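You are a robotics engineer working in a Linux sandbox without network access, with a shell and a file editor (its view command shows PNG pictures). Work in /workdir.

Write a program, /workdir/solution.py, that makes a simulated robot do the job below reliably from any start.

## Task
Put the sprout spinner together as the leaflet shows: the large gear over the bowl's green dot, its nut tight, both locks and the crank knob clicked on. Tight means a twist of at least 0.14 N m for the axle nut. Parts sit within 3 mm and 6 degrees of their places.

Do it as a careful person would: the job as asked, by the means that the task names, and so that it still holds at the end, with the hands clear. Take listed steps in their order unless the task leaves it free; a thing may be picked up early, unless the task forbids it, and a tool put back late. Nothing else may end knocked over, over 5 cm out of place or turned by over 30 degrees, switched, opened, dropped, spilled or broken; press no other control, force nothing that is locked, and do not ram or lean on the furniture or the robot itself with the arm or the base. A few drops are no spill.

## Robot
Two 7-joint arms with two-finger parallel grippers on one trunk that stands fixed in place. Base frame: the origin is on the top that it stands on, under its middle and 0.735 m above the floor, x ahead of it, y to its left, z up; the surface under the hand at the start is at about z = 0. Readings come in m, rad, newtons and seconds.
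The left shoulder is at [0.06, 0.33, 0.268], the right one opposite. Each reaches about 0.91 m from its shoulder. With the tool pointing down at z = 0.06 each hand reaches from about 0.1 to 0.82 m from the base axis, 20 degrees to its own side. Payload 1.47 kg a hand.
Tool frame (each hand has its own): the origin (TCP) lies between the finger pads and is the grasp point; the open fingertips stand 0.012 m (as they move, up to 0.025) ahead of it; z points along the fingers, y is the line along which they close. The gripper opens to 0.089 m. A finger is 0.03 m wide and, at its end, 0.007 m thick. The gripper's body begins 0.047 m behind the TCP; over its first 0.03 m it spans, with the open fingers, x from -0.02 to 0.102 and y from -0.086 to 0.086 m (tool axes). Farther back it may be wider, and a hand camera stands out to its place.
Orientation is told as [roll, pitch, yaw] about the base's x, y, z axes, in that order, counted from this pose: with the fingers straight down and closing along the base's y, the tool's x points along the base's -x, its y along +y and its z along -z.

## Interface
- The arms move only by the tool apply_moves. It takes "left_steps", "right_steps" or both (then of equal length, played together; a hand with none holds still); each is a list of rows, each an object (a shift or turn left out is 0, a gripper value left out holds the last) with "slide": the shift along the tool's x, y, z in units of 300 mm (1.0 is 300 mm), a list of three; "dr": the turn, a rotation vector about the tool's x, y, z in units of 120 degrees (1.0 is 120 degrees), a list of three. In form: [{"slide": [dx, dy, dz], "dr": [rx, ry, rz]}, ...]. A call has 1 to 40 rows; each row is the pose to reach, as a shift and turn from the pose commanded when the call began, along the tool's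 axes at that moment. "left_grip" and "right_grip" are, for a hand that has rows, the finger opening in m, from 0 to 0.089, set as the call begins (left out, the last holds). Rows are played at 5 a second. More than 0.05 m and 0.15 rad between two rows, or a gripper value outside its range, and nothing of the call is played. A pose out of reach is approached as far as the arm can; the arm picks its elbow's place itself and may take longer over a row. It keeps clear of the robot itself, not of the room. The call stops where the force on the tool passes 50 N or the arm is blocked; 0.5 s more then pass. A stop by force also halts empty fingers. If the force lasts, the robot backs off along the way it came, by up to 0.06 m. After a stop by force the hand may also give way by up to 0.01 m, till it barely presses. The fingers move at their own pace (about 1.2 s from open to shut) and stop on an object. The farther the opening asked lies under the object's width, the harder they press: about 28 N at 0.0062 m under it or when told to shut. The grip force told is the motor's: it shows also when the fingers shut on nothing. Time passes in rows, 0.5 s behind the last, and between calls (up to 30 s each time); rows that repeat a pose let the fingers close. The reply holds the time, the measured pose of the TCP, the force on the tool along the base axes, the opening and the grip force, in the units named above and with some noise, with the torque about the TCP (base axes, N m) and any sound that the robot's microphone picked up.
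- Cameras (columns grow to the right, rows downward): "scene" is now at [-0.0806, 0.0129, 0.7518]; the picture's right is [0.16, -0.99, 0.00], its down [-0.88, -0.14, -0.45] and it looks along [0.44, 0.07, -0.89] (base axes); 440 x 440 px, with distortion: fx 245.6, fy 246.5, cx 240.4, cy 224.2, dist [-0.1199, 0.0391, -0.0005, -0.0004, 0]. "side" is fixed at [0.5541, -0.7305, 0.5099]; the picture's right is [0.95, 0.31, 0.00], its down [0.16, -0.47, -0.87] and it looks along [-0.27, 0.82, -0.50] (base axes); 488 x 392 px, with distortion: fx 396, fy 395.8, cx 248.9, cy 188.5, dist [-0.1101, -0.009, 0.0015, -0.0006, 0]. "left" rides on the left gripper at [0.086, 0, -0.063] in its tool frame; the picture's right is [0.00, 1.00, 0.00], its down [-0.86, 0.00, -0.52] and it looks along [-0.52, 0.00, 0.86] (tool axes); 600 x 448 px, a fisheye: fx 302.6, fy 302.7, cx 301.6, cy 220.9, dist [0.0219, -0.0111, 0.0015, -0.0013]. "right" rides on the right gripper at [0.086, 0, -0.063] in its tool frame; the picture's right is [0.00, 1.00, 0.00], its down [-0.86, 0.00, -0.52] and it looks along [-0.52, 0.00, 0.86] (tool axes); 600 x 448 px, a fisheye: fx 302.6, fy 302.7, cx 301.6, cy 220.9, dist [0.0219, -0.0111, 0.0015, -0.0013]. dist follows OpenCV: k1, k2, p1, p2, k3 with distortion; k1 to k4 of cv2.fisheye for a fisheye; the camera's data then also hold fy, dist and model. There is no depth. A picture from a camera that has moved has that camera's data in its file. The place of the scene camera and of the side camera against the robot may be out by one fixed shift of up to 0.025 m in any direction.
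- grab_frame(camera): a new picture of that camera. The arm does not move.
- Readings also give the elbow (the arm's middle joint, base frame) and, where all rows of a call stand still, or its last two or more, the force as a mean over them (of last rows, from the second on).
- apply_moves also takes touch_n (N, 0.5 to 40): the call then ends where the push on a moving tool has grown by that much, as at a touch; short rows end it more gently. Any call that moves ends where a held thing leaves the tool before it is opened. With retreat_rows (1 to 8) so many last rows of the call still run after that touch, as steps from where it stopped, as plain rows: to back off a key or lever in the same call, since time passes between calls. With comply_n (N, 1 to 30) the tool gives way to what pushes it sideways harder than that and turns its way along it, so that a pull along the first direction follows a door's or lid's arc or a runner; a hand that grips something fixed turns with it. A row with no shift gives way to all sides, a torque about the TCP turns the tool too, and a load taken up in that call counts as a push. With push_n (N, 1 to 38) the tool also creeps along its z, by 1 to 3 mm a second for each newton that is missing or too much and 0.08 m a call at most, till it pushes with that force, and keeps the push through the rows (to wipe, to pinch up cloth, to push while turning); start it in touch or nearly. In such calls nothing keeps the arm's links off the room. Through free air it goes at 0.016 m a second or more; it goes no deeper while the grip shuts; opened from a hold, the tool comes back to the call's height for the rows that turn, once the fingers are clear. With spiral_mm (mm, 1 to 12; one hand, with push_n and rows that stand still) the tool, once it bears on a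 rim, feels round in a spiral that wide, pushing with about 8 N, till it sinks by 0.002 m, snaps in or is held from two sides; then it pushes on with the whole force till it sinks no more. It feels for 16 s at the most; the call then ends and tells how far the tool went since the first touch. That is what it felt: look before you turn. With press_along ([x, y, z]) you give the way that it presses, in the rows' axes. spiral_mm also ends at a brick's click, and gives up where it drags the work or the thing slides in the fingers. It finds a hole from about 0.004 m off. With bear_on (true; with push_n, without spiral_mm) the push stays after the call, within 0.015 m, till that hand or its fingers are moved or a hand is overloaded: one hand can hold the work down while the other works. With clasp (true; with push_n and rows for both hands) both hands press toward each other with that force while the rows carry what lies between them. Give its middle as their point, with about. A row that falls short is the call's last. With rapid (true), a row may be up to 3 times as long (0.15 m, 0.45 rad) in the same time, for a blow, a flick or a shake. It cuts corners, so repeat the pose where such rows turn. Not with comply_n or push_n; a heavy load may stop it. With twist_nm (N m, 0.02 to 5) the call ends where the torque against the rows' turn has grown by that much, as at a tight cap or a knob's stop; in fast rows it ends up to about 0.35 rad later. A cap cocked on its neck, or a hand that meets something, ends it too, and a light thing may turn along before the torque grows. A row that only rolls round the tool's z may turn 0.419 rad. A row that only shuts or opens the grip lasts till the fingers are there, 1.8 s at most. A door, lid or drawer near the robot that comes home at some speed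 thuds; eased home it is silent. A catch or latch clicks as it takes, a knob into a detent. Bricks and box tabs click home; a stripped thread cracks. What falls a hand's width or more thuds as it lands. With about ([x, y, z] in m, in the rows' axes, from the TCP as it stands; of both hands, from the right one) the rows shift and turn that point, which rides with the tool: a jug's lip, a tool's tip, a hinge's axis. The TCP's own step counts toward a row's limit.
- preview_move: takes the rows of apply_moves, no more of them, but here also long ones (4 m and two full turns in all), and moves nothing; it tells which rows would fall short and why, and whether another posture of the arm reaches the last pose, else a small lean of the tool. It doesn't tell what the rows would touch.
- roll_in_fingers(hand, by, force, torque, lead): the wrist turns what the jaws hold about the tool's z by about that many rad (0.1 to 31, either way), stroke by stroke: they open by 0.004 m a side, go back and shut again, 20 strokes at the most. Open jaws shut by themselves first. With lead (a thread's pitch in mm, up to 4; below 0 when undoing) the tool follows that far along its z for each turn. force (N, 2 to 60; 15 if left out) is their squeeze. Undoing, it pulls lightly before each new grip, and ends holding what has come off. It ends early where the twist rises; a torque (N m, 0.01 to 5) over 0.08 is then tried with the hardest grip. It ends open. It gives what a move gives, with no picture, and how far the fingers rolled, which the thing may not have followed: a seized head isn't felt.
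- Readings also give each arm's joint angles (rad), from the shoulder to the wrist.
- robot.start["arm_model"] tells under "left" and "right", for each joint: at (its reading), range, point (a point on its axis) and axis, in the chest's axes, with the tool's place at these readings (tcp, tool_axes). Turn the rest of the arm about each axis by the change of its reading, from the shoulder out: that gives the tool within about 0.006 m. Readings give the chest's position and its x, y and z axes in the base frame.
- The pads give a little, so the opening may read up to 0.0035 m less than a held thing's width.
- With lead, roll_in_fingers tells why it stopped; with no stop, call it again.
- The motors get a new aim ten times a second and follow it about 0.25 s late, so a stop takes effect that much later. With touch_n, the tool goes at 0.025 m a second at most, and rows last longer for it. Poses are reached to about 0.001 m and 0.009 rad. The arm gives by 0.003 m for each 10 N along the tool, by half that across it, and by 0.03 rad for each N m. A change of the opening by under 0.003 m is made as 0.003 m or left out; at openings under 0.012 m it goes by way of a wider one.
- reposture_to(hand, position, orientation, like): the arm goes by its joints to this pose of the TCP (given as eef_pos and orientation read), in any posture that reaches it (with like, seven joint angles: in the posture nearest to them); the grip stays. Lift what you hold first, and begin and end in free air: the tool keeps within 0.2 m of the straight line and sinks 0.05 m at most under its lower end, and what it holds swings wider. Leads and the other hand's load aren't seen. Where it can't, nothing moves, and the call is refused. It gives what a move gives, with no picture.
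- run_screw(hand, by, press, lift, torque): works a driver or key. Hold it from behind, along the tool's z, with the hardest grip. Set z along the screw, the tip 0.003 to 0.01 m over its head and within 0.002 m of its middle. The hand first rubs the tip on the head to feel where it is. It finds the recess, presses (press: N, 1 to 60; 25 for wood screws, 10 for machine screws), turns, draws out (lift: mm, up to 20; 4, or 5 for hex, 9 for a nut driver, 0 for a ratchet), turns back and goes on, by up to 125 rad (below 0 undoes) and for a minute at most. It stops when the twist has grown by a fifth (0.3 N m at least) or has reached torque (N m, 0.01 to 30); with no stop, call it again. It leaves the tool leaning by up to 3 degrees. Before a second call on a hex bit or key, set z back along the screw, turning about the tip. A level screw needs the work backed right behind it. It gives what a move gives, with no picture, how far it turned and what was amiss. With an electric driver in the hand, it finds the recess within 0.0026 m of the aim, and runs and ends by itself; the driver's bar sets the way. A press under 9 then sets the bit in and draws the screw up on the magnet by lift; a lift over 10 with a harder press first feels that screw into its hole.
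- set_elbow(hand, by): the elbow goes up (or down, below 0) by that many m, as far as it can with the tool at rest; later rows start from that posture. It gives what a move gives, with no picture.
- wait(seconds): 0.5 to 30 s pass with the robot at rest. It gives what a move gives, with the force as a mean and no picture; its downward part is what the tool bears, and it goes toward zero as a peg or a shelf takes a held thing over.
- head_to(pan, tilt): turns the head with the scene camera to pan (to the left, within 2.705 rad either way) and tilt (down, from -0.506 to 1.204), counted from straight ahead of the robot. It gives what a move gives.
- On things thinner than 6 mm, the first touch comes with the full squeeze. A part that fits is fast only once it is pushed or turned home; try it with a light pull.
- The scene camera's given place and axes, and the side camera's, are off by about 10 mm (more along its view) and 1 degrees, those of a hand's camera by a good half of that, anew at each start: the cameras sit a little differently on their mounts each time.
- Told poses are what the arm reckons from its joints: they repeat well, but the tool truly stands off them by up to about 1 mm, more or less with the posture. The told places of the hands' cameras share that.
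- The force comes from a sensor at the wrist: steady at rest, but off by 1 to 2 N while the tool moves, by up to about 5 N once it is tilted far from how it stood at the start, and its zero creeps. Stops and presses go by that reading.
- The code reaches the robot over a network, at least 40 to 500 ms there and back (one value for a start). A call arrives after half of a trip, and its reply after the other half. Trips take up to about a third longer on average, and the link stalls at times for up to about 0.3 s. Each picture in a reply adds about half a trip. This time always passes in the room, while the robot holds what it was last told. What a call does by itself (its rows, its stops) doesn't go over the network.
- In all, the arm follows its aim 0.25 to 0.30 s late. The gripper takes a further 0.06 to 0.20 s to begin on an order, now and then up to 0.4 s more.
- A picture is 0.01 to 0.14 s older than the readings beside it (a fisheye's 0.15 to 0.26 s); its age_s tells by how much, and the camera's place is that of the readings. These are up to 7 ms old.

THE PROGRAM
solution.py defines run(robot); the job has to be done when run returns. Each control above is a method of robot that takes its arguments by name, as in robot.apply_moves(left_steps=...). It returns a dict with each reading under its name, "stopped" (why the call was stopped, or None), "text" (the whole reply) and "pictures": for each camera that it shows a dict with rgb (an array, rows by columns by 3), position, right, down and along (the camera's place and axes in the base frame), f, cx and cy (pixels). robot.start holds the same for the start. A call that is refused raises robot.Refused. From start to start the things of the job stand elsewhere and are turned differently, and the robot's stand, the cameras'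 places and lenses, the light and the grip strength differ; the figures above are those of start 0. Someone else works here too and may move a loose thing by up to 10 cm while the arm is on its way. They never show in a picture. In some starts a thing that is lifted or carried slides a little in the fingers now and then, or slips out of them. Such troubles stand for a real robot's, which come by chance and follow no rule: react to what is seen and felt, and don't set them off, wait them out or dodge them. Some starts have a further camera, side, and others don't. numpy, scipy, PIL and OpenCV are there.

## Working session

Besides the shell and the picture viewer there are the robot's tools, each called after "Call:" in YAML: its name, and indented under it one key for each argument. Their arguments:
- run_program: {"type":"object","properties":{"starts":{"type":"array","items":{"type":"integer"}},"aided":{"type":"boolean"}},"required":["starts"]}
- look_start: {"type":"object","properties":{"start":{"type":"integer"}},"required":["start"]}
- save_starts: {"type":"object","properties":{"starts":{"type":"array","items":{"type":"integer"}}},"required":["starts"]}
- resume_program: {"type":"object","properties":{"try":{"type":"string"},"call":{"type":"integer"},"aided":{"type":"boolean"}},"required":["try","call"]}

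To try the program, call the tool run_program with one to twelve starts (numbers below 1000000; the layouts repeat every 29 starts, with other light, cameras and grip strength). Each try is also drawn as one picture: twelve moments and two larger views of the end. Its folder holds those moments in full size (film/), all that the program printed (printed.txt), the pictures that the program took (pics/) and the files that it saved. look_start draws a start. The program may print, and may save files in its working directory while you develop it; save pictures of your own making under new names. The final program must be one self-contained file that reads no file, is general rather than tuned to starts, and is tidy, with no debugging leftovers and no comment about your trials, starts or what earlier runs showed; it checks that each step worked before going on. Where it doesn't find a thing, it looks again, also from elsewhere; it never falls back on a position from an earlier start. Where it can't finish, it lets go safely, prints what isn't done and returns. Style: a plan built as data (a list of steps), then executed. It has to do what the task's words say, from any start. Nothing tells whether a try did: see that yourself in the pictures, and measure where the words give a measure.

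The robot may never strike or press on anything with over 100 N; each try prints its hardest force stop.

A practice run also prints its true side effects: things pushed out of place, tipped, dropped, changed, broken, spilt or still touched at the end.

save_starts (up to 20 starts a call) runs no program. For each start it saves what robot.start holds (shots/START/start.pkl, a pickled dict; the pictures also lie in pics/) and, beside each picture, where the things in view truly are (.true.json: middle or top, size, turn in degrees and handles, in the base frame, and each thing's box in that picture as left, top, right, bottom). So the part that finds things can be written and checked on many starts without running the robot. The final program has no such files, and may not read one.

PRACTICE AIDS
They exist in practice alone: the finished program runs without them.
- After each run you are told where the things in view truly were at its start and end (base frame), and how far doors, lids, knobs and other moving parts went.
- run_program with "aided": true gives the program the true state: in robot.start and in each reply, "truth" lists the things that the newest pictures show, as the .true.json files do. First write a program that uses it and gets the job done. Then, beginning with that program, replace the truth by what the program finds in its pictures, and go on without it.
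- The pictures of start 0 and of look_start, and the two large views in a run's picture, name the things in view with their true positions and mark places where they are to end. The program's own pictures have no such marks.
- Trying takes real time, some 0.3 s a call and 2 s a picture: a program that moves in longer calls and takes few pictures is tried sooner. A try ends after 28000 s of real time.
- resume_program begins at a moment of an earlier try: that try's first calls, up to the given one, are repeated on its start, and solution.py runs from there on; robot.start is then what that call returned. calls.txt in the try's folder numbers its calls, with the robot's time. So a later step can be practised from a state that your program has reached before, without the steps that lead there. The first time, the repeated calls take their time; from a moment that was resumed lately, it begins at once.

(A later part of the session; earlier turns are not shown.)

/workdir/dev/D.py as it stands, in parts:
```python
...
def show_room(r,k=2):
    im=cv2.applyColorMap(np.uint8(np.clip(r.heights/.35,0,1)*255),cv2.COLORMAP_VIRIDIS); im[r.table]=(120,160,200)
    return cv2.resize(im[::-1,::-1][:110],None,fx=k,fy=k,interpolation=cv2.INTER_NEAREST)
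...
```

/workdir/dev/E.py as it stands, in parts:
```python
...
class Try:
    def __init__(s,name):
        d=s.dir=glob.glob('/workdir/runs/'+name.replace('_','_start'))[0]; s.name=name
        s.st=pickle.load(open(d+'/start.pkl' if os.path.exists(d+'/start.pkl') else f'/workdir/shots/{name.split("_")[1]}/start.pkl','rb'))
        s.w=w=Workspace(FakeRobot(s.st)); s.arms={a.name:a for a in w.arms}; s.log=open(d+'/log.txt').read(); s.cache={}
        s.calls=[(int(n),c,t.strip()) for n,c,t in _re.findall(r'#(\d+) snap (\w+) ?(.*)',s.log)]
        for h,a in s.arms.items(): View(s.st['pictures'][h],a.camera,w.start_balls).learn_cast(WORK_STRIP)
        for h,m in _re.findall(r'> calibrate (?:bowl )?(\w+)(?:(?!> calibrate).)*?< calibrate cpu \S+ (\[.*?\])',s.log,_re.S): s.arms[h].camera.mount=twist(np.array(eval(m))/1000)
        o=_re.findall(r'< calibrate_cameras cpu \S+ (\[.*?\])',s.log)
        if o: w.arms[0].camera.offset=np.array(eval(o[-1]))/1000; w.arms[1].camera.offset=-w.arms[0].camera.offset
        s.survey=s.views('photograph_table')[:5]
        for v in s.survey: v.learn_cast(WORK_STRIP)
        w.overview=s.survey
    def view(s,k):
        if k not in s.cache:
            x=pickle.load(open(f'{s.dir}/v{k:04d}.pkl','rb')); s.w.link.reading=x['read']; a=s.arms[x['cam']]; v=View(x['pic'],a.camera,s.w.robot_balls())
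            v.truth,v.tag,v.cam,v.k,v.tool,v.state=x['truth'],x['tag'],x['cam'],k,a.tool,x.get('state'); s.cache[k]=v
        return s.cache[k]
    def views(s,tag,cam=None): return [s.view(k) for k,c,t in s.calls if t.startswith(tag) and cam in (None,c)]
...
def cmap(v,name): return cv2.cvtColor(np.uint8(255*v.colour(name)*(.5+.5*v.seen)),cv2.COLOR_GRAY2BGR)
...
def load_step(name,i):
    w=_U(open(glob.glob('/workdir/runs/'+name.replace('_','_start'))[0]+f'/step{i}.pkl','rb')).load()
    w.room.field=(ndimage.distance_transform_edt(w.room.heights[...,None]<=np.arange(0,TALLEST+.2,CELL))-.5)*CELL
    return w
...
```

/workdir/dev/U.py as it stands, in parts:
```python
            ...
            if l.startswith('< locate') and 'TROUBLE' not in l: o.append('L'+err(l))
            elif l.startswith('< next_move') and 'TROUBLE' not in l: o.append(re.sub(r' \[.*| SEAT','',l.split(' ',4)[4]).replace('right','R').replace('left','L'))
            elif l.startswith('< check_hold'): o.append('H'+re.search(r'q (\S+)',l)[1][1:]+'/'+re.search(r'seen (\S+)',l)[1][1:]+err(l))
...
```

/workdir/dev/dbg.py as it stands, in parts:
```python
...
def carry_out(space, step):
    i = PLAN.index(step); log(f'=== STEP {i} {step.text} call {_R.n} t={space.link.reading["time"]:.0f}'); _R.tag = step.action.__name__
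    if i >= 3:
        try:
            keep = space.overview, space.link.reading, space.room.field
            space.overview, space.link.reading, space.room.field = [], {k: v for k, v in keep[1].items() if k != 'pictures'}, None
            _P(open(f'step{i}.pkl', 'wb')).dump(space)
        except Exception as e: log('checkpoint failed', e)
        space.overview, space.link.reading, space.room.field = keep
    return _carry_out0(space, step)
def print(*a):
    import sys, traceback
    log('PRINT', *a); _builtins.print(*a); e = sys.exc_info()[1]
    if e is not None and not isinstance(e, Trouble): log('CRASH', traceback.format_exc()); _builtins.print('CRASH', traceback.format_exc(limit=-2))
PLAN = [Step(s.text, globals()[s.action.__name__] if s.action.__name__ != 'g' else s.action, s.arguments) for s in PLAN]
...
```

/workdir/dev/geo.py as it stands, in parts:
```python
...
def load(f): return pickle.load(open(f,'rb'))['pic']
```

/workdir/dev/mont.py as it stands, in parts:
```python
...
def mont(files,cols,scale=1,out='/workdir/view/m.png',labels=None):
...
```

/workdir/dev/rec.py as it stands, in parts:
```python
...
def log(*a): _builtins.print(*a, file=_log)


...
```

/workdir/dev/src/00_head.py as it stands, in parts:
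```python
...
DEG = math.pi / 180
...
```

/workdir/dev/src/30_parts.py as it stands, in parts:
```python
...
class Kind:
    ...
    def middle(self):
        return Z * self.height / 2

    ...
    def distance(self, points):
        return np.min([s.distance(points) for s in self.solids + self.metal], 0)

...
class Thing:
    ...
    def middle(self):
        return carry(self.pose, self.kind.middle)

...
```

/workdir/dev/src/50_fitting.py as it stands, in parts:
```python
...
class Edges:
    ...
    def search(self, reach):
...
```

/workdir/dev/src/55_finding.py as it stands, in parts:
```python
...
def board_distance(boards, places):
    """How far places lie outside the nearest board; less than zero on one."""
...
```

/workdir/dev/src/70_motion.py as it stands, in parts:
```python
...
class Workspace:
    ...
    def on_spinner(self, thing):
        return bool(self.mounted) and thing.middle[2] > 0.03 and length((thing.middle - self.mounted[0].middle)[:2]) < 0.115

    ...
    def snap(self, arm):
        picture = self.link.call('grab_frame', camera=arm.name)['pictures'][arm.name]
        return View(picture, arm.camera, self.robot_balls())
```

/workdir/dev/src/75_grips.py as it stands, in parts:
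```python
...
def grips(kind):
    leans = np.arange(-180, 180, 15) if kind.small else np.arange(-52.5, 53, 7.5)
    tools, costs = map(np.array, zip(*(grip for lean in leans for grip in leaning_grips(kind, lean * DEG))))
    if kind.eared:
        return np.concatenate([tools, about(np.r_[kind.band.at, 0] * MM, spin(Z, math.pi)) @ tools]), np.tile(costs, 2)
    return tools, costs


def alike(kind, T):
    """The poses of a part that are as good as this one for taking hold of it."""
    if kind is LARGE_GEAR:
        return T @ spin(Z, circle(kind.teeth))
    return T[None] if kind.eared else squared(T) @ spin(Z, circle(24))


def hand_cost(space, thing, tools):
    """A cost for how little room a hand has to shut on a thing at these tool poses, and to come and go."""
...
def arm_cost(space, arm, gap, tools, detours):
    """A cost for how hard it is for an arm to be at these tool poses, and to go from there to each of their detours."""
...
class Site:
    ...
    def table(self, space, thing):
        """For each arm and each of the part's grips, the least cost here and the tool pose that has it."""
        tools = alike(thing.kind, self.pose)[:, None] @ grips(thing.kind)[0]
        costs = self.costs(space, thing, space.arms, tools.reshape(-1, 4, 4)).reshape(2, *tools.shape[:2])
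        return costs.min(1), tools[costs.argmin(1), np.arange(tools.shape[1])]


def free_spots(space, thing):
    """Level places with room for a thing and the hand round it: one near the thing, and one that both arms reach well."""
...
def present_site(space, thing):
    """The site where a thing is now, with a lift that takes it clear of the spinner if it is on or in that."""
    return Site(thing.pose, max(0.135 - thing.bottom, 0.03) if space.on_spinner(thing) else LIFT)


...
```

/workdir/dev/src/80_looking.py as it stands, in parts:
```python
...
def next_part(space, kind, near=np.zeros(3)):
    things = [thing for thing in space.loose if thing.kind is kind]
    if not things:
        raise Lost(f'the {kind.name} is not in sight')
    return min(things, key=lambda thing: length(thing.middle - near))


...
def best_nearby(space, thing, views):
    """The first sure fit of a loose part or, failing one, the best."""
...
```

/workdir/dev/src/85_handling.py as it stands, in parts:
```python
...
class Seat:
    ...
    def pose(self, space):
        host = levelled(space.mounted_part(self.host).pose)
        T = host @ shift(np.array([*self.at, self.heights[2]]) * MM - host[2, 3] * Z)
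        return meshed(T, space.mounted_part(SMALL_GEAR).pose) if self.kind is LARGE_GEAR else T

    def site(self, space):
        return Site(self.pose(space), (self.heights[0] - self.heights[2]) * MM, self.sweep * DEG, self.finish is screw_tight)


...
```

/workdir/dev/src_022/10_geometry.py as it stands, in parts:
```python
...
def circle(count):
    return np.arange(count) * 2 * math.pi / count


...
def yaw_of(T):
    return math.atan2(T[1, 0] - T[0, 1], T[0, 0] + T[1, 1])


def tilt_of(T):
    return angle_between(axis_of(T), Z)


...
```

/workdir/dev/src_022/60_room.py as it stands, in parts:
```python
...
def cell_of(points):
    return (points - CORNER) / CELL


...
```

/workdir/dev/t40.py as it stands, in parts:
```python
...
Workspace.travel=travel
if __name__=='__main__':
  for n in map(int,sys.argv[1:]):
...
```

View /workdir/runs/023_start2/film.png

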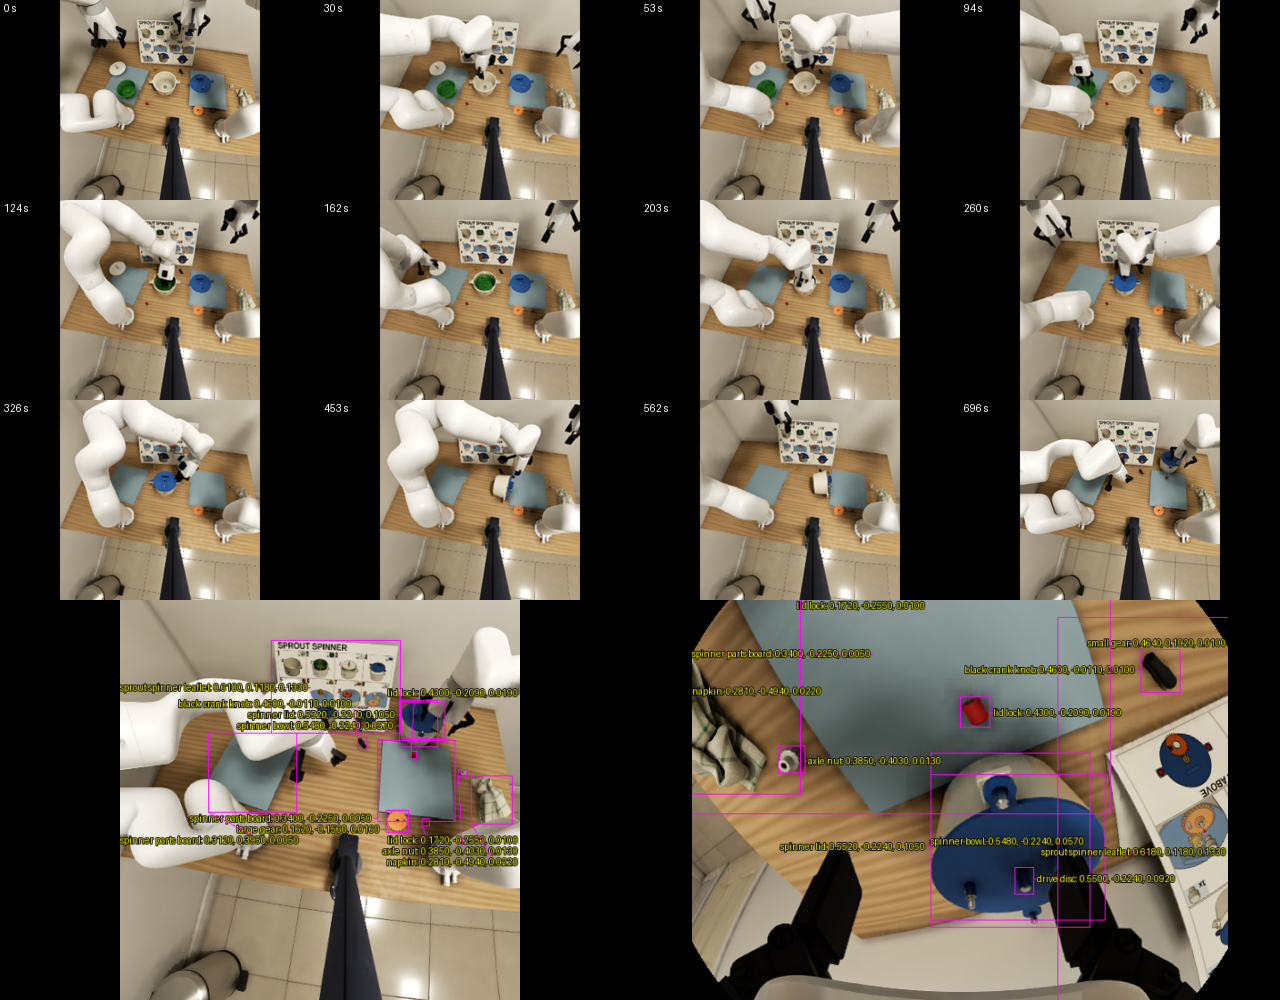

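```bash
cd /workdir; python dev/U.py 023 3 4 5 6 7 | grep -v "^lock1 2 " | sed 's/!!no grip on[^!]*/!!NOGRIP /g; s/L([^)]*) !!NOGRIP/NOGRIP/g' | cut -c1-330
```

```text
bask 2 75s L(-1.1 0.5 -0.0) L a-30 u11 d5.0 t30 H.56/.34(-2.3 0.1 0.1) S.54/.46(-2.0 -0.2 0.2) on 0.0[0.1 0.1] I.57(-0.9 0.3 -1.1)
bask 5 81s L(-2.0 0.3 -0.0) L a7 u-1 d4.5 t7 H.54/.60(-1.4 -0.4 -0.8) S.72/.31(-0.5 -0.3 -0.8) on -0.8[-0.0 -0.3] I.45(-1.1 0.8 -1.1)
bask 6 73s L(-1.3 0.4 -0.0) R a15 u-4 d3.5 t15 H.58/.61(-0.5 0.1 -0.8) S.68/.22(-0.3 0.2 -0.4) on -0.4[0.2 -0.2] I.50(0.2 0.4 -0.9)
bask 9 69s L(-0.3 0.2 -0.0) R a7 u-1 d4.5 t8 H.56/.62(0.5 0.5 -0.8) S.60/.45(0.8 0.1 -0.5) on -0.6[0.4 0.0] I.50(0.1 0.0 -0.9)
bask 10 62s L(-0.7 0.2 -0.0) R a7 u-1 d4.5 t8 H.11/.60(-0.4 0.2 -0.7) S.66/.39(-0.2 -0.4 -0.8) on -1.0[0.1 -0.1] I.51(-0.2 -0.1 -1.0)
bask 11 74s L(-0.7 -0.5 -0.0) L a15 u-4 d3.5 t15 H.59/.61(-0.2 0.7 -0.5) S!.78/.10(-1.2 0.2 -0.5) FIND_SPIN H.58/.61(-0.7 0.6 -0.2) S.77/.11(-1.2 0.5 -0.5) on -0.3[0.4 -0.3] I.59(-1.5 0.0 -1.2)
bask 16 83s L(-0.1 -0.2 -0.0) L a-30 u11 d5.0 t30 H.61/.30(-0.6 -0.7 -1.5) S.62/.49(-0.5 0.7 -0.9) on -0.0[0.2 -0.3] I.52(0.6 0.2 -1.0)
bask 17 71s L(-0.7 -0.0 -0.0) L a7 u-1 d4.5 t8 H.42/.57(0.0 -0.3 -0.7) S.63/.46(-0.1 0.1 -1.5) on -1.0[0.1 0.0] I.45(0.0 -0.8 -0.6)
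bask 18 63s L(-0.3 0.1 -0.0) R a8 u-1 d4.5 t7 H.58/.62(0.0 -0.1 -0.8) S.73/.36(-0.0 -1.0 -0.6) on -0.7[0.5 0.4] I.52(-0.3 -0.6 -0.9)
bask 22 63s L(-2.0 0.3 -0.0) R a8 u-1 d4.5 t8 H.58/.62(0.8 0.2 -1.4) S.63/.37(-0.0 -0.5 -0.7) on -0.9[0.7 0.3] I.45(-0.0 -0.0 -1.1)
bask 23 80s L(-0.6 0.2 -0.9) R a-30 u11 d5.0 t20 H.11/.26(-3.7 1.4 -4.2) S.55/.59(-0.4 -0.1 -0.2) SPIRAL on -3.3[-1.9 1.5] I.51(0.2 0.1 -1.1)
bask 27 88s L(-1.6 -0.5 -1.3) L a15 u-4 d3.5 t11 H.50/.50(-0.8 0.1 -0.7) S!.00/.00(-0.1 -0.2 -0.5) FIND_SPIN H.50/.49(-0.2 -0.2 -0.5) S!.00/.00(-0.2 0.9 -0.5) on -0.3[0.6 -0.6] I.56(-0.1 0.2 -0.7)
disc 2 63s L(-1.3 0.2 -0.0) L a0 u0 d11.5 t0 H.57/.84(-0.2 0.0 -1.9) S.71/.42(-0.6 -0.0 -0.9) on -1.7[-0.2 -0.3] I.59(-0.6 -0.2 -0.9)
disc 5 67s L(-1.6 -0.8 -0.0) R a-37 u-0 d10.0 t38 H.38/.85(-1.4 -0.5 -1.1) S.46/.38(-0.5 -1.2 -0.3) on -0.7[-0.6 0.2] I.77(-0.3 -0.2 -1.1)
disc 6 58s L(0.6 0.0 -0.0) L a0 u-0 d11.5 t0 H.68/.80(-0.3 0.4 -1.5) S.71/.44(-0.7 0.2 -0.3) on -0.8[0.6 -0.6] I.76(0.1 -0.3 -0.9)
disc 9 69s L(1.2 0.1 -0.0) L a8 u-0 d11.5 t8 H.70/.77(0.3 0.3 -1.8) S.70/.41(1.1 0.0 -0.5) on -1.3[0.3 -0.1] I.80(0.6 -1.2 -1.2)
disc 10 56s L(0.7 0.1 -1.5) L a7 u0 d11.5 t1 H.73/.78(-0.0 0.1 -1.7) S.79/.41(0.1 -0.5 -0.7) on -1.4[0.4 -0.4] I.77(-0.3 -0.3 -1.1)
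disc 11 52s L(0.1 0.3 -0.7) L a8 u0 d11.5 t1 H.79/.81(-0.4 -0.5 -1.4) S.78/.39(-0.9 -0.0 -0.8) on -1.6[0.2 -0.4] I.84(-1.0 0.0 -1.2)
disc 16 71s L(-0.4 0.2 -0.0) L a-15 u0 d11.5 t15 H.64/.77(-0.3 -0.2 -1.6) S.72/.52(-0.2 0.1 -0.9) on -1.8[0.4 -0.5] I.77(0.2 -0.9 -1.3)
disc 17 62s L(0.2 0.4 -1.2) R a-8 u-0 d11.5 t4 H.49/.84(-0.4 -0.2 -1.8) S.72/.51(0.2 0.4 0.0) on -1.6[0.0 0.5] I.72(-0.6 0.1 -1.3)
disc 18 63s L(0.4 -0.1 -0.0) L a-0 u0 d11.5 t0 H.66/.82(-0.0 -0.1 -1.4) S.69/.44(0.3 -0.8 -0.9) on -1.6[-0.4 -0.5] I.74(-1.2 0.0 -1.5)
disc 22 68s L(0.1 0.7 -0.0) L a0 u-0 d11.5 t0 H.53/.73(-0.5 -1.0 -0.9) S.67/.47(-0.1 -0.3 -1.2) on -0.8[0.4 -0.4] I.78(-0.4 -1.5 -1.4)
disc 23 55s L(-0.5 0.5 -0.0) R a-0 u0 d11.5 t0 H.62/.81(0.4 1.2 -1.4) S.78/.47(0.1 0.4 -0.8) on -1.8[0.1 0.2] I.84(-0.1 0.7 -1.7)
disc 27 86s NOGRIP !!NOGRIP !!NOGRIP !!NOGRIP !!NOGRIP !!NOGRIP !!NOGRIP !!drive disc onto the basket; lid on, its axle over the green 
lid 2 62s L(0.1 0.8 0.5) R a0 u-0 d11.0 t0 H.33/.75(0.9 0.8 1.9) S.61/.19(-1.3 -0.7 -0.6) SPIRAL on 3.1[2.6 -1.3] I.68(-0.2 -0.7 -0.7)
lid 5 83s L(-0.4 0.3 0.5) R a-0 u-0 d11.0 t0 H.34/.76(0.5 0.6 2.1) S.66/.17(-0.6 -0.2 -0.7) SPIRAL on 1.8[9.4 -2.7] I.56(-2.1 0.3 -0.4)
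lid 6 94s L(-0.5 -0.5 0.5) R a8 u-0 d9.0 t7 H.61/.81(0.7 -0.5 -0.9) S!.77/.05(-0.1 0.1 -0.4) FIND_SPIN H.63/.83(0.4 -0.6 -0.6) S!.80/.03(0.2 0.1 -0.5) on -0.3[0.0 0.1] I.67(-0.0 0.4 -1.1)
lid 9 59s L(1.2 -0.3 0.5) R a0 u-0 d11.0 t0 H.53/.82(0.9 0.5 -0.6) S.77/.13(1.1 0.1 -0.5) on -0.0[0.4 -0.0] I.71(-0.1 0.5 -0.7)
lid 10 73s L(0.0 0.7 0.5) R a-0 u0 d11.0 t0 H.20/.76(1.7 -0.8 1.3) S.70/.13(-0.0 -0.8 -0.6) SPIRAL on 0.9[2.4 -0.8] I.67(-0.4 -0.9 -0.3)
lid 11 76s L(-0.8 -0.4 0.5) R a-0 u0 d11.0 t0 H.57/.78(0.4 0.5 0.3) S.65/.22(-0.1 0.3 -0.3) on 0.4[-0.1 0.1] I.67(-0.7 -0.6 0.0)
lid 16 72s L(0.0 -0.3 0.5) R a-0 u0 d11.0 t0 H.44/.77(1.3 -1.2 0.5) S.67/.15(0.6 -1.1 -0.7) on 0.8[0.6 -0.0] I.67(-0.4 0.2 -0.9)
lid 17 61s L(-0.1 0.6 0.5) R a0 u0 d11.0 t0 H.37/.82(0.6 1.0 -0.2) S.64/.22(-0.2 0.4 -0.1) on 0.1[0.9 0.1] I.63(0.3 0.4 -0.9)
lid 18 75s L(-0.3 -0.4 0.5) R a-0 u0 d11.0 t0 H.37/.75(1.2 0.2 1.5) S.71/.15(-0.2 -0.7 -0.4) SPIRAL on 0.6[5.5 -7.8] I.65(-0.7 -0.5 -0.8)
lid 22 74s L(-0.3 -0.2 0.5) R a0 u0 d11.0 t0 H.26/.73(0.2 -0.4 -0.7) S.72/.15(-0.2 -0.7 -0.5) SPIRAL on -0.6[2.8 -1.5] I.65(-0.3 -0.2 -1.1)
lid 23 83s L(-0.4 0.7 0.5) R a-0 u0 d11.0 t0 H.52/.73(0.7 -0.2 1.2) S.79/.21(0.5 0.2 -0.3) SPIRAL on 0.6[-1.6 -3.1] I.66(0.1 -0.6 -0.5)
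lock1 5 69s L(-1.2 0.1 -0.0) R a-30 u11 d2.5 t30 H.65/.18(-1.9 1.5 -0.5) S.55/.77(-1.1 0.4 0.3) SPIRAL on -0.6[0.3 0.9] snap@13 I.57(-0.4 -0.8 -0.0)
lock1 6 121s L(-0.3 -0.1 -0.0) L a-105 u5 d3.5 t15 RELAY90 H.47/.55(-0.0 -0.0 0.3) L(0.3 -0.2 -0.0) R a90 u-8 d5.5 t0 H.72/.51(-0.3 1.1 -0.4) S.67/.70(-0.9 -0.3 0.6) on -0.3[0.6 0.3] snap@13 I.60(-0.4 -0.5 -0.7)
lock1 9 72s L(1.2 -0.3 -0.0) R a-15 u0 d2.5 t15 H.64/.46(0.3 -0.5 -1.1) S.69/.83(0.1 0.1 0.1) SPIRAL on -1.1[0.5 -0.3] snap@14 I.51(-0.3 -0.7 -0.7)
lock1 10 73s L(-1.3 0.1 -0.0) R a-30 u10 d4.5 t30 H.00/.00(-0.7 -0.6 0.0) S.51/.34(-1.3 -0.8 -0.1) on -0.7[0.0 0.2] snap@17 I.63(-0.2 -0.1 -1.3)
lock1 11 75s L(-0.8 -0.2 -0.0) L a-30 u11 d2.5 t30 H.92/.16(-1.8 0.6 0.3) S.53/.83(-1.3 0.5 0.7) on 0.2[0.3 -0.3] snap@17 I.60(-1.2 0.5 -0.7)
lock1 16 113s L(0.9 -0.8 -0.0) R a-75 u8 d1.0 t15 H.34/.25(0.2 0.0 -1.1) S!.28/.76(-3.0 0.3 0.1) FIND_SPIN H.33/.29(-0.8 1.7 0.2) S.42/.77(0.5 0.5 0.9) SPIRAL on 0.1[-1.1 1.0] snap@14 I.66(0.3 -1.0 -0.8)
lock1 17 53s L(-0.5 0.4 -0.0) R a-30 u11 d2.5 t30 H.60/.50(-0.1 0.1 0.4) S.54/.83(-0.0 -0.1 0.3) on -0.2[0.1 -0.8] snap@14 I.57(0.5 -0.5 -0.2)
lock1 18 65s L(-0.8 -1.1 -0.0) L a0 u-0 d6.0 t0 H.38/.47(-0.6 -1.0 -0.1) S.63/.59(-0.9 -0.0 -0.6) on -1.7[-0.3 -0.8] snap@17 I.62(-0.5 -0.4 -0.3)
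lock1 22 61s L(-0.2 0.2 -0.0) R a-15 u-0 d2.5 t15 H.47/.03(-0.3 0.6 0.2) S.62/.96(-0.3 -1.0 -0.6) SPIRAL-snap on -1.7[1.0 1.3] I.61(-1.3 -0.5 -2.4)
lock1 23 78s L(-0.0 -0.0 -0.0) R a0 u0 d6.0 t0 H.72/.27(-0.1 0.1 -0.6) S.72/.91(-0.3 -0.2 0.3) on -0.4[0.6 0.2] snap@17 I.53(-0.6 -0.3 -0.2)
lock2 5 79s L(0.2 0.2 -0.0) R a-15 u7 d2.5 t15 H.47/.52(-1.3 0.9 -0.1) S.55/.77(-0.9 0.1 0.5) SPIRAL on -0.7[0.0 1.4] snap@17 I.58(-0.7 -0.6 -0.6)
lock2 6 65s L(-0.4 -0.2 -0.0) L a-15 u-0 d2.5 t15 H.45/.45(0.3 -0.3 0.0) S.72/.38(-0.7 1.5 -0.2) on -0.7[0.4 -0.9] snap@17 I.61(-0.4 -0.6 -0.9)
lock2 9 83s L(-0.4 -0.2 -0.0) L a-30 u11 d2.5 t30 H.43/.18(1.0 0.6 0.7) S.56/.37(-1.2 1.2 0.4) SPIRAL on 0.2[0.8 -0.0] snap@16 I.60(0.4 -0.8 -0.9)
lock2 10 56s L(-0.5 -0.1 -0.0) L a-15 u0 d2.5 t15 H.60/.47(-0.2 0.3 0.1) S.69/.50(-1.1 -0.1 0.4) on -0.6[0.3 -0.2] snap@18 I.61(-0.6 0.2 -0.9)
lock2 11 64s L(-1.0 -0.2 -0.0) R a-30 u10 d4.5 t30 H.00/.01(-1.7 1.8 -0.7) S.47/.34(-0.1 0.2 -0.1) SPIRAL on -1.1[-0.1 1.7] snap@17 I.70(-0.9 -0.1 -0.9)
lock2 16 80s L(-0.3 -0.9 -0.0) R a-30 u10 d4.5 t30 H.66/.54(0.0 -0.1 -0.1) S.61/.70(-0.1 -0.3 0.2) on -0.4[-0.2 0.5] snap@14 I.55(-0.2 -0.5 -0.6)
lock2 17 67s L(0.5 -0.8 -0.0) L a-0 u0 d6.0 t0 H.56/.44(0.1 0.1 -0.4) S.55/.57(0.8 -0.0 0.8) SPIRAL on -1.6[-0.8 -0.2] snap@17 I.55(0.9 -0.4 0.1)
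lock2 18 103s L(-0.4 0.8 -0.0) R a45 u-12 d3.0 t45 !!the fingers did not shut on the lock as they should L(-2.1 0.3 0.0) L a-30 u10 d4.5 t30 H.68/.55(-0.7 -2.1 -0.2) S.60/.68(-1.0 -1.4 0.4) on -0.6[-0.1 -0.2] snap@18 I.58(-0.6 0.0 -0.7)
lock2 22 122s L(0.3 0.2 0.0) L a120 u-6 d1.5 t20 RELAY90 ~ the lock slipped out of the fingers !!the lock slipped out of the fingers L(-0.5 -1.0 -0.0) R a-75 u8 d-0.0 t15 H.35/.64(-0.7 0.1 -0.2) S!.27/.86(1.1 -0.1 0.7) FIND_SPIN H.37/.63(0.0 -0.7 -0.3) S!.26/.88(-4.0 0.1 0.7) on -0.2[0.4 0.5] snap@16 I.52(-1.0 -1.1 -1.3)
lock2 23 65s L(-0.1 0.7 -0.0) R a75 u-11 d0.5 t15 H.53/.50(0.6 0.9 1.0) S.73/.76(-0.3 -0.6 -0.0) SPIRAL on -0.1[1.0 1.2] snap@12 I.62(-0.3 -0.1 -0.8)
```

```bash
cd /workdir; python dev/U.py 023 8 9 10 11 | sed 's/!!no grip on[^!]*seat/!!NOGRIP/g; s/L([^)]*) !!NOGRIP//2g; s/~ the [a-z]* arm has no free way/~nfw/g; s/!!no arm gets to where it is needed/!!NOARM/g' | cut -c1-600
```

```text
sgear 5 102s L(-0.5 0.3 -0.5) R a-30 u-3 d1.5 t30 H.31/.58(-0.0 0.2 0.3) S.53/.86(0.2 -0.1 0.1) SPIRAL on 0.7[-0.3 0.7] I.60(-1.0 -0.4 -0.7)
sgear 6 74s L(-0.5 0.1 -0.5) L a-15 u-5 d4.5 t15 H.34/.46(-0.4 -0.9 -0.3) S.66/.78(0.5 0.1 -0.1) on -0.2[0.8 -0.9] I.62(-0.6 -0.4 -0.5)
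sgear 9 103s L(-0.0 0.8 -0.5) L a15 u5 d4.5 t15 H.33/.55(1.5 -0.6 0.2) S.62/.75(0.2 -0.0 -1.1) on -0.2[0.5 0.2] I.62(0.1 -0.4 -0.3)
sgear 10 143s L(-0.0 0.5 -0.5) L a-30 u-3 d1.5 t30 H.38/.52(-0.2 -0.1 0.7) S.65/.84(1.2 -0.8 0.4) SPIRAL NOT 8.1[-1.7 -0.3] H.46/.49(0.5 -0.7 0.9) S.53/.87(1.8 -0.1 0.8) SPIRAL on 1.3[-0.2 -0.4] I.65(0.2 -0.3 -1.0)
sgear 11 56s RECOGNISE L(-0.4 1.3 0.2) R a15 u5 d4.5 t11 H.28/.52(0.8 1.3 0.5) S.69/.75(-1.6 0.3 -1.1) on 1.6[1.0 0.2] I.66(-0.6 1.1 -0.4)
sgear 16 92s L(-0.1 -0.6 -0.5) R a-15 u-3 d4.0 t15 H.39/.48(-1.1 0.8 0.6) S.63/.82(-0.0 -0.2 0.1) on 0.2[-0.3 0.1] I.63(0.1 -0.2 -0.5)
sgear 17 83s L(-0.3 -0.1 -0.5) L a-15 u-5 d4.5 t15 H.43/.53(-2.1 1.2 0.4) S.53/.82(0.6 -0.8 -0.9) SPIRAL on 0.3[-0.8 1.5] I.63(-0.4 -0.4 -0.1)
sgear 18 42s L(0.1 -0.1 -0.5) !!NOGRIP       !!small gear onto the shaft; large gear onto the axle; screw t
sgear 22 110s L(-0.6 -1.1 -0.5) L a15 u5 d4.5 t15 !!the fingers did not shut on the small gear as they should L(1.2 -1.3 -0.5) L a15 u5 d4.5 t15 H.35/.51(0.9 -2.0 -0.5) S.60/.74(-0.4 -0.0 -0.9) on -0.2[0.7 -0.4] I.63(-0.6 -1.2 -0.4)
sgear 23 84s L(-0.5 0.8 -0.5) L a-15 u-3 d4.0 t15 H.37/.47(1.1 -0.5 0.1) S.64/.80(0.3 0.0 0.7) on 3.6[-0.2 -0.5] I.63(-0.1 0.9 -0.6)
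lgear 5 191s L(-1.2 0.4 -0.9) R a-38 u13 d1.0 t29 ~ the large gear slipped out of the fingers !!the large gear slipped out of the fingers L(-0.9 -1.2 -0.5) R a30 u-13 d1.5 t30 !!the fingers met something on their way to the large gear ~ reposture_to was refused: it found no way there;  L(-0.5 -0.7 -0.5) R a38 u-14 d0.5 t38 !!the fingers met something on their way to the large gear L(-0.5 -0.8 -0.5) R a53 u-14 d2.0 t53 H.15/.68(-1.4 3.0 0.2) S.75/.49(0.3 -0.2 -0.9) SPIRAL on -0.4[-0.4 0.5] I.64(-0.7 -0.5 -0.9)
lgear 6 80s L(-0.5 -0.1 -0.5) R a-22 u12 d1.0 t22 H.17/.90(-0.4 0.3 -0.4) S.59/.58(0.3 -0.3 0.0) on -0.6[0.0 0.8] I.67(0.1 -0.2 -1.3)
lgear 9 64s L(0.4 -0.1 -1.3) R a-45 u13 d1.0 t33 H.23/.87(1.1 -1.9 -1.5) S.49/.80(1.2 -0.8 0.4) on -0.9[0.2 0.1] I.61(0.3 -1.2 -0.5)
lgear 10 93s L(-0.8 0.3 -1.4) R a30 u-13 d1.5 t20 ~ reposture_to was refused: it found no way there;  thud@? ~ the large gear slipped out of the fingers !!the large gear slipped out of the fingers L(-0.5 0.3 -0.5) R a-23 u12 d1.0 t22 H.31/.47(-1.3 -1.2 -1.3) S.78/.33(-0.7 -0.4 0.9) on 3.9[-0.8 0.1] I.67(0.5 -0.1 -0.8)
lgear 11 67s L(-1.5 0.9 -1.5) L a30 u-13 d1.5 t22 H.44/.76(-0.8 -0.9 -2.7) S.67/.13(-1.1 -0.0 0.0) on -2.3[0.5 -0.4] I.61(-1.1 0.1 -1.4)
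lgear 16 69s L(-0.4 -1.0 -1.7) R a-30 u13 d1.5 t23 H.24/.90(1.6 -0.8 -0.7) S.61/.60(0.3 -0.8 0.3) on -1.0[0.8 0.2] I.67(-0.0 -0.1 -1.0)
lgear 17 79s L(0.7 0.5 -0.5) R a0 u-0 d1.0 t0 H.55/.89(-0.3 -0.6 -0.9) S.58/.51(-0.3 0.1 0.7) SPIRAL on -1.0[-0.2 0.1] I.61(-0.9 -0.2 -1.5)
lgear 22 57s L(-0.3 -0.5 -0.5) R a-0 u0 d1.0 t0 H.43/.87(-0.1 0.8 -1.5) S.61/.53(-0.6 0.1 -0.6) on -1.3[0.6 0.4] I.63(0.1 -0.7 -1.2)
lgear 23 81s L(-0.7 0.8 -1.7) R a-37 u13 d1.0 t27 H.29/.91(2.5 -1.2 -0.8) S.68/.74(-0.0 -0.2 0.2) on 3.5[0.8 -0.3] I.65(0.2 0.9 -1.1)
nut 5 223s L(-0.3 -0.1 -0.0) R a-0 u0 d11.5 t0 H.27/.58(-0.0 -0.9 0.1) S.72/.62(-1.5 0.8 -0.1) on -0.5[0.7 0.0] I.63(-0.5 -0.2 -0.8)
nut 6 269s L(0.0 0.2 -0.0) R a-30 u-7 d4.5 t30 RELAY0 H.31/.68(-0.2 0.1 0.2) L(-0.2 -0.0 -0.0) L a0 u-0 d11.5 t0 H.25/.58(0.8 -0.3 0.3) S.57/.60(-1.5 -0.3 -0.0) on -0.4[0.5 -0.4] I.69(0.1 -0.2 -0.8)
nut 9 196s L(377.6 473.5 -1.1) !!NOGRIP     L(377.1 473.4 -0.6) L a-75 u3 d4.5 t16 RELAY90 !!the nut is no longer where it was  !!screw the nut tight; click the knob onto the crank pin; take
nut 10 255s L(-0.2 -0.1 -0.0) R a-30 u-6 d5.5 t30 RELAY0 H.28/.46(-0.1 -1.4 -0.7) L(-0.5 0.2 -0.0) R a-0 u0 d11.5 t0 H.30/.57(1.2 0.3 -0.6) S.67/.62(-0.1 -0.4 0.4) on -0.9[0.9 0.2] I.69(0.0 -0.0 -0.5)
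nut 11 267s L(-0.9 -0.1 -0.0) R a-15 u-0 d10.0 t15 RELAY0 H.40/.57(-0.4 0.7 0.6) L(-0.6 0.1 -0.0) L a0 u-0 d11.5 t0 H.38/.58(-0.4 -0.5 -0.3) S.71/.50(0.1 0.2 0.1) on -0.8[-0.1 -0.1] I.57(-1.2 0.2 -1.7)
nut 16 140s L(0.3 -0.1 -0.0) R a-135 u-11 d3.0 t45 RELAY115 H.22/.75(1.2 1.2 -0.0) L(-0.5 -0.2 0.6) R a-30 u-6 d5.5 t35 RELAY0 ~ reposture_to was refused: it found no way there;  ~ reposture_to was refused: it found no way there;  ~ reposture_to was refused: it found no way there;  ~ reposture_to was refused: it found no way there;  !!NOARM ~ reposture_to was refused: it found no way there;  ~ reposture_to was refused: it found no way there;  ~ reposture_to was refused: it found no way there;  ~ reposture_to was refused: it found no way there;  !!NOARM ~ reposture_to was refused: it found no w
nut 17 269s L(0.1 0.2 -0.0) R a-30 u-0 d7.0 t30 RELAY0 H.28/.64(-0.5 -1.2 -0.1) L(-1.2 -0.3 -0.0) L a0 u0 d11.5 t0 H.38/.56(-0.4 -0.7 -0.0) S.56/.54(-0.2 0.0 0.2) on -0.7[-1.0 -0.1] I.64(0.4 -1.4 -0.8)
nut 22 0s ~nfw ~nfw ~nfw ~nfw !!NOARM ~nfw ~nfw ~nfw ~nfw !!NOARM ~nfw ~nfw ~nfw ~nfw !!NOARM ~nfw ~nfw ~nfw ~nfw !!NOARM ~nfw ~nfw ~nfw ~nfw !!NOARM ~nfw ~nfw ~nfw ~nfw !!NOARM ~nfw ~nfw ~nfw ~nfw !!NOARM !!screw the nut tight; click the knob onto the crank pin; take
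nut 23 231s L(-0.7 1.2 -0.0) R a0 u-0 d11.5 t0 H.42/.57(0.1 0.7 0.4) S.80/.66(-0.4 1.3 0.4) on -0.1[1.0 -0.3] I.66(-0.4 0.5 -1.2)
knob 5 95s P-137.6/-138.0 L(-1.0 -0.3 -0.5) !!NOGRIP P-137.6/-138.0  P-137.6/-138.0  P-137.6/-138.0  P-137.6/-138.0  P-137.6/-138.0  P-137.6/-138.0  !!click the knob onto the crank pin; take the hands clear
knob 6 175s P-5.0/-5.0 L(-4.0 -1.4 7.2) !!NOGRIP P-5.3/-5.0  P-5.2/-5.0  P-5.2/-5.0  P-5.2/-5.0  P-5.3/-5.0  P-5.2/-5.0  !!click the knob onto the crank pin; take the hands clear
knob 10 100s P-167.4/-167.0 L(-0.5 0.3 -0.5) R a-90 u0 d5.0 t0 H.50/.50(-2.4 -0.6 -1.4) S.60/.32(0.8 0.2 0.9) SPIRAL-snap on -3.4[-2.6 -1.9] I.57(1.2 -0.2 0.0)
knob 11 67s P-63.3/-63.0 L(-0.6 -0.0 0.5) R a60 u9 d4.0 t30 H.40/.48(0.2 1.4 -1.2) S.78/.26(0.3 0.5 -0.1) on -1.2[0.2 0.1] snap@17 I.40(-2.3 -0.0 0.6)
knob 17 140s P123.3/123.0 RECOGNISE L(0.4 0.8 -0.4) R a-120 u9 d4.0 t16 RELAY90 H.17/.51(-1.1 -1.1 0.7) L(0.7 -0.8 0.5) R a-75 u-3 d3.5 t15 H.40/.54(-0.0 0.0 0.5) S!.29/.15(0.6 -0.2 -0.4) FIND_SPIN H.22/.53(-0.7 -0.8 0.2) S!.30/.14(-0.4 -1.1 -0.3) SPIRAL-snap on -0.7[-2.3 0.3] I.30(-0.1 -1.3 -0.4)
knob 23 339s P95.3/95.0 L(-0.3 0.8 0.5) R a-105 u3 d3.5 t15 RELAY90 H.43/.54(0.4 6.0 3.4) L(-0.1 -0.2 0.5) R a-75 u-3 d3.5 t15 H.53/.50(0.4 1.7 -1.3) S.54/.30(1.5 -2.1 -0.6) NOT 28.7[-0.4 -0.3] H.70/.53(0.4 2.4 -0.9) S.60/.21(2.0 -2.4 -0.4) SPIRAL on -2.5[4.6 -0.0] PUSH_WITH PUSH_WITH !!the knob does not click P98.3/98.0 RECOGNISE L(1.0 0.6 -0.1) L a15 u10 d11.5 t16 H.35/.42(-0.2 -0.4 -0.8) S.70/.66(0.4 0.5 -1.2) SPIRAL on -1.0[2.4 -3.3] snap@17 I.09(-3.1 2.3 -0.1) !!the knob does not show at its seat PHOTOGRAP !!the crank pin does not show !!the crank pin does not show !!the crank pin does no
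```

```bash
cd /workdir/dev; cat > t62.py <<'EOF'
from E import *
def why(name,i,vk=None):
    w=load_step(name,i); r=Try(name); seat=PLAN[i].arguments[0]
    k=int(_re.search(rf'=== STEP {i} .*?#(\d+) snap[^#]*?< locate cpu',r.log,_re.S)[1]) if 0 else None
    seg=r.log[r.log.index(f'=== STEP {i} '):]; seg=seg[:seg.index('< next_move')]
    m=_re.findall(r'< locate cpu \S+ .*? mid(\[.*?\]) tilt (\S+) yaw (\S+)',seg)[-1]
    ks=[int(a) for a in _re.findall(r'#(\d+) snap',seg)]; v=r.view(ks[-1]); st=v.state
    for t,(kn,T) in zip(w.parts,st['parts']): t.pose=T
    th=next_part(w,seat.kind,np.array(eval(m[0]))/1000); th.pose=best_nearby(w,th,[r.view(k) for k in ks[-2:]]).pose
    w.link.reading=pickle.load(open(f'{r.dir}/v{v.k:04d}.pkl','rb'))['read']
    here=present_site(w,th).table(w,th)[0]; there=seat.site(w).table(w,th)[0]
    print(name,seat.kind.name,th.middle.round(3),round(tilt_of(th.pose)/DEG),'here',np.isfinite(here).sum(1),'there',np.isfinite(there).sum(1),'of',here.shape[1],'room at thing',w.room.distance(th.middle[None]+[[0,0,0],[0,0,.05],[0,0,.1],[0,0,.2]]).round(3),'spots',np.round(free_spots(w,th),3).tolist())
    im=show_room(w.room,3)
    for t in w.parts:
        c=cell_of(t.middle); cv2.circle(im,(int((239-c[1])*3),int((139-c[0])*3)),int(t.kind.radius*300),(0,0,255) if t is th else (255,255,255),1)
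    cv2.putText(im,name,(5,20),0,.6,(0,0,0),2)
    return w,th,im[60:,120:600]
import re as _re
if __name__=='__main__':
    ims=[why(n,i)[2] for n,i in (('023_5',11),('023_6',11),('023_18',8),('023_27',4))]
    ims+=[show_room(load_step(n,i).room,3)[60:,120:600] for n,i in (('023_22',10),('023_9',10))]
    mont(ims,3)
EOF
python t62.py
```

```text
023_5 knob [ 0.327 -0.325  0.01 ] 90 here [0 0] there [11 21] of 127 room at thing [0.188 0.188 0.188 0.188] spots [[0.42, -0.43, 0.01], [0.24, 0.02, 0.01]]
023_6 knob [ 0.147 -0.389  0.02 ] 133 here [0 2] there [9 9] of 127 room at thing [0.174 0.175 0.187 0.208] spots [[0.42, -0.42, 0.01], [0.2, 0.0, 0.0]]
023_18 small gear [0.425 0.158 0.02 ] 0 here [26 26] there [0 0] of 47 room at thing [0.133 0.133 0.14  0.146] spots [[0.4, 0.16, 0.01], [0.24, 0.11, 0.01]]
023_27 drive disc [0.463 0.276 0.02 ] 0 here [0 0] there [15 15] of 15 room at thing [0.012 0.012 0.012 0.012] spots [[0.38, 0.43, 0.0], [0.26, 0.14, 0.01]]
```

View /workdir/view/m.png

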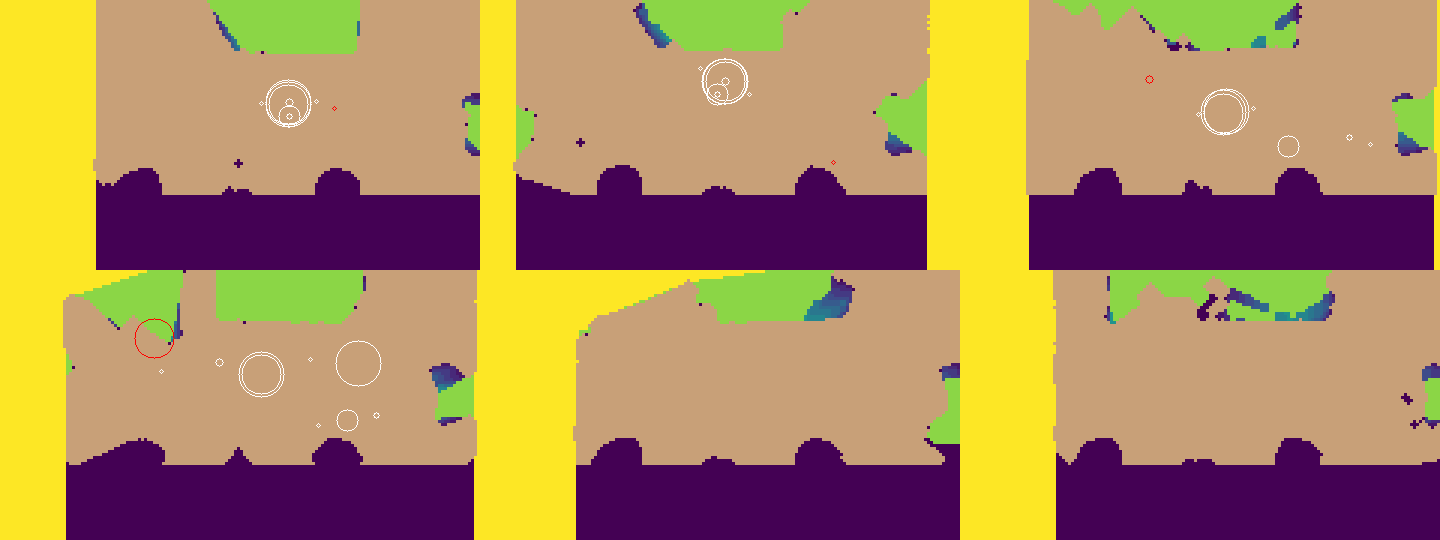

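```bash
cd /workdir/dev; cat > t63.py <<'EOF'
from t62 import *
w,th,_=why('023_5',11)
print(th.pose.round(3),th.bottom,[ (b.pose[:2,3].round(3),np.round(b.kind.solids[0].core),round(yaw_of(b.pose)/DEG)) for b in w.boards], board_distance(w.boards,th.middle), w.on_spinner(th))
tools=(alike(th.kind,th.pose)[:,None]@grips(th.kind)[0]).reshape(-1,4,4)
h=hand_cost(w,th,tools); print('hand',np.isfinite(h).sum())
for a in w.arms: print(np.isfinite(arm_cost(w,a,.03,tools[np.isfinite(h)],[backed])).sum() if np.isfinite(h).any() else 0)
r=Try('023_27'); ims=[]
for v in r.views('photograph_table')[:15:2][:6]:
    ims+=[bgr(v),cmap(v,'bare')]
mont(ims,4,.6)
print(_re.findall(r'.*(?:bowl mid|PRINT calib).*',r.log)[:6])
EOF
python t63.py
```

```text
023_5 knob [ 0.327 -0.325  0.01 ] 90 here [0 0] there [11 21] of 127 room at thing [0.188 0.188 0.188 0.188] spots [[0.42, -0.43, 0.01], [0.24, 0.02, 0.01]]
[[-0.     0.23   0.973  0.306]
 [ 0.     0.973 -0.23  -0.32 ]
 [-1.    -0.    -0.     0.01 ]
 [ 0.     0.     0.     1.   ]] 2.346070606881745e-09 [(array([ 0.336, -0.518]), array([134., 150.]), 90), (array([0.336, 0.116]), array([137., 150.]), 88)] 0.05870429623408635 False
hand 10
0
0Traceback (most recent call last):
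  File "/workdir/dev/t63.py", line 11, in <module>
    print(_re.findall(r'.*(?:bowl mid|PRINT calib).*',r.log)[:6])
          ^^^
NameError: name '_re' is not defined. Did you mean: 're'?
```

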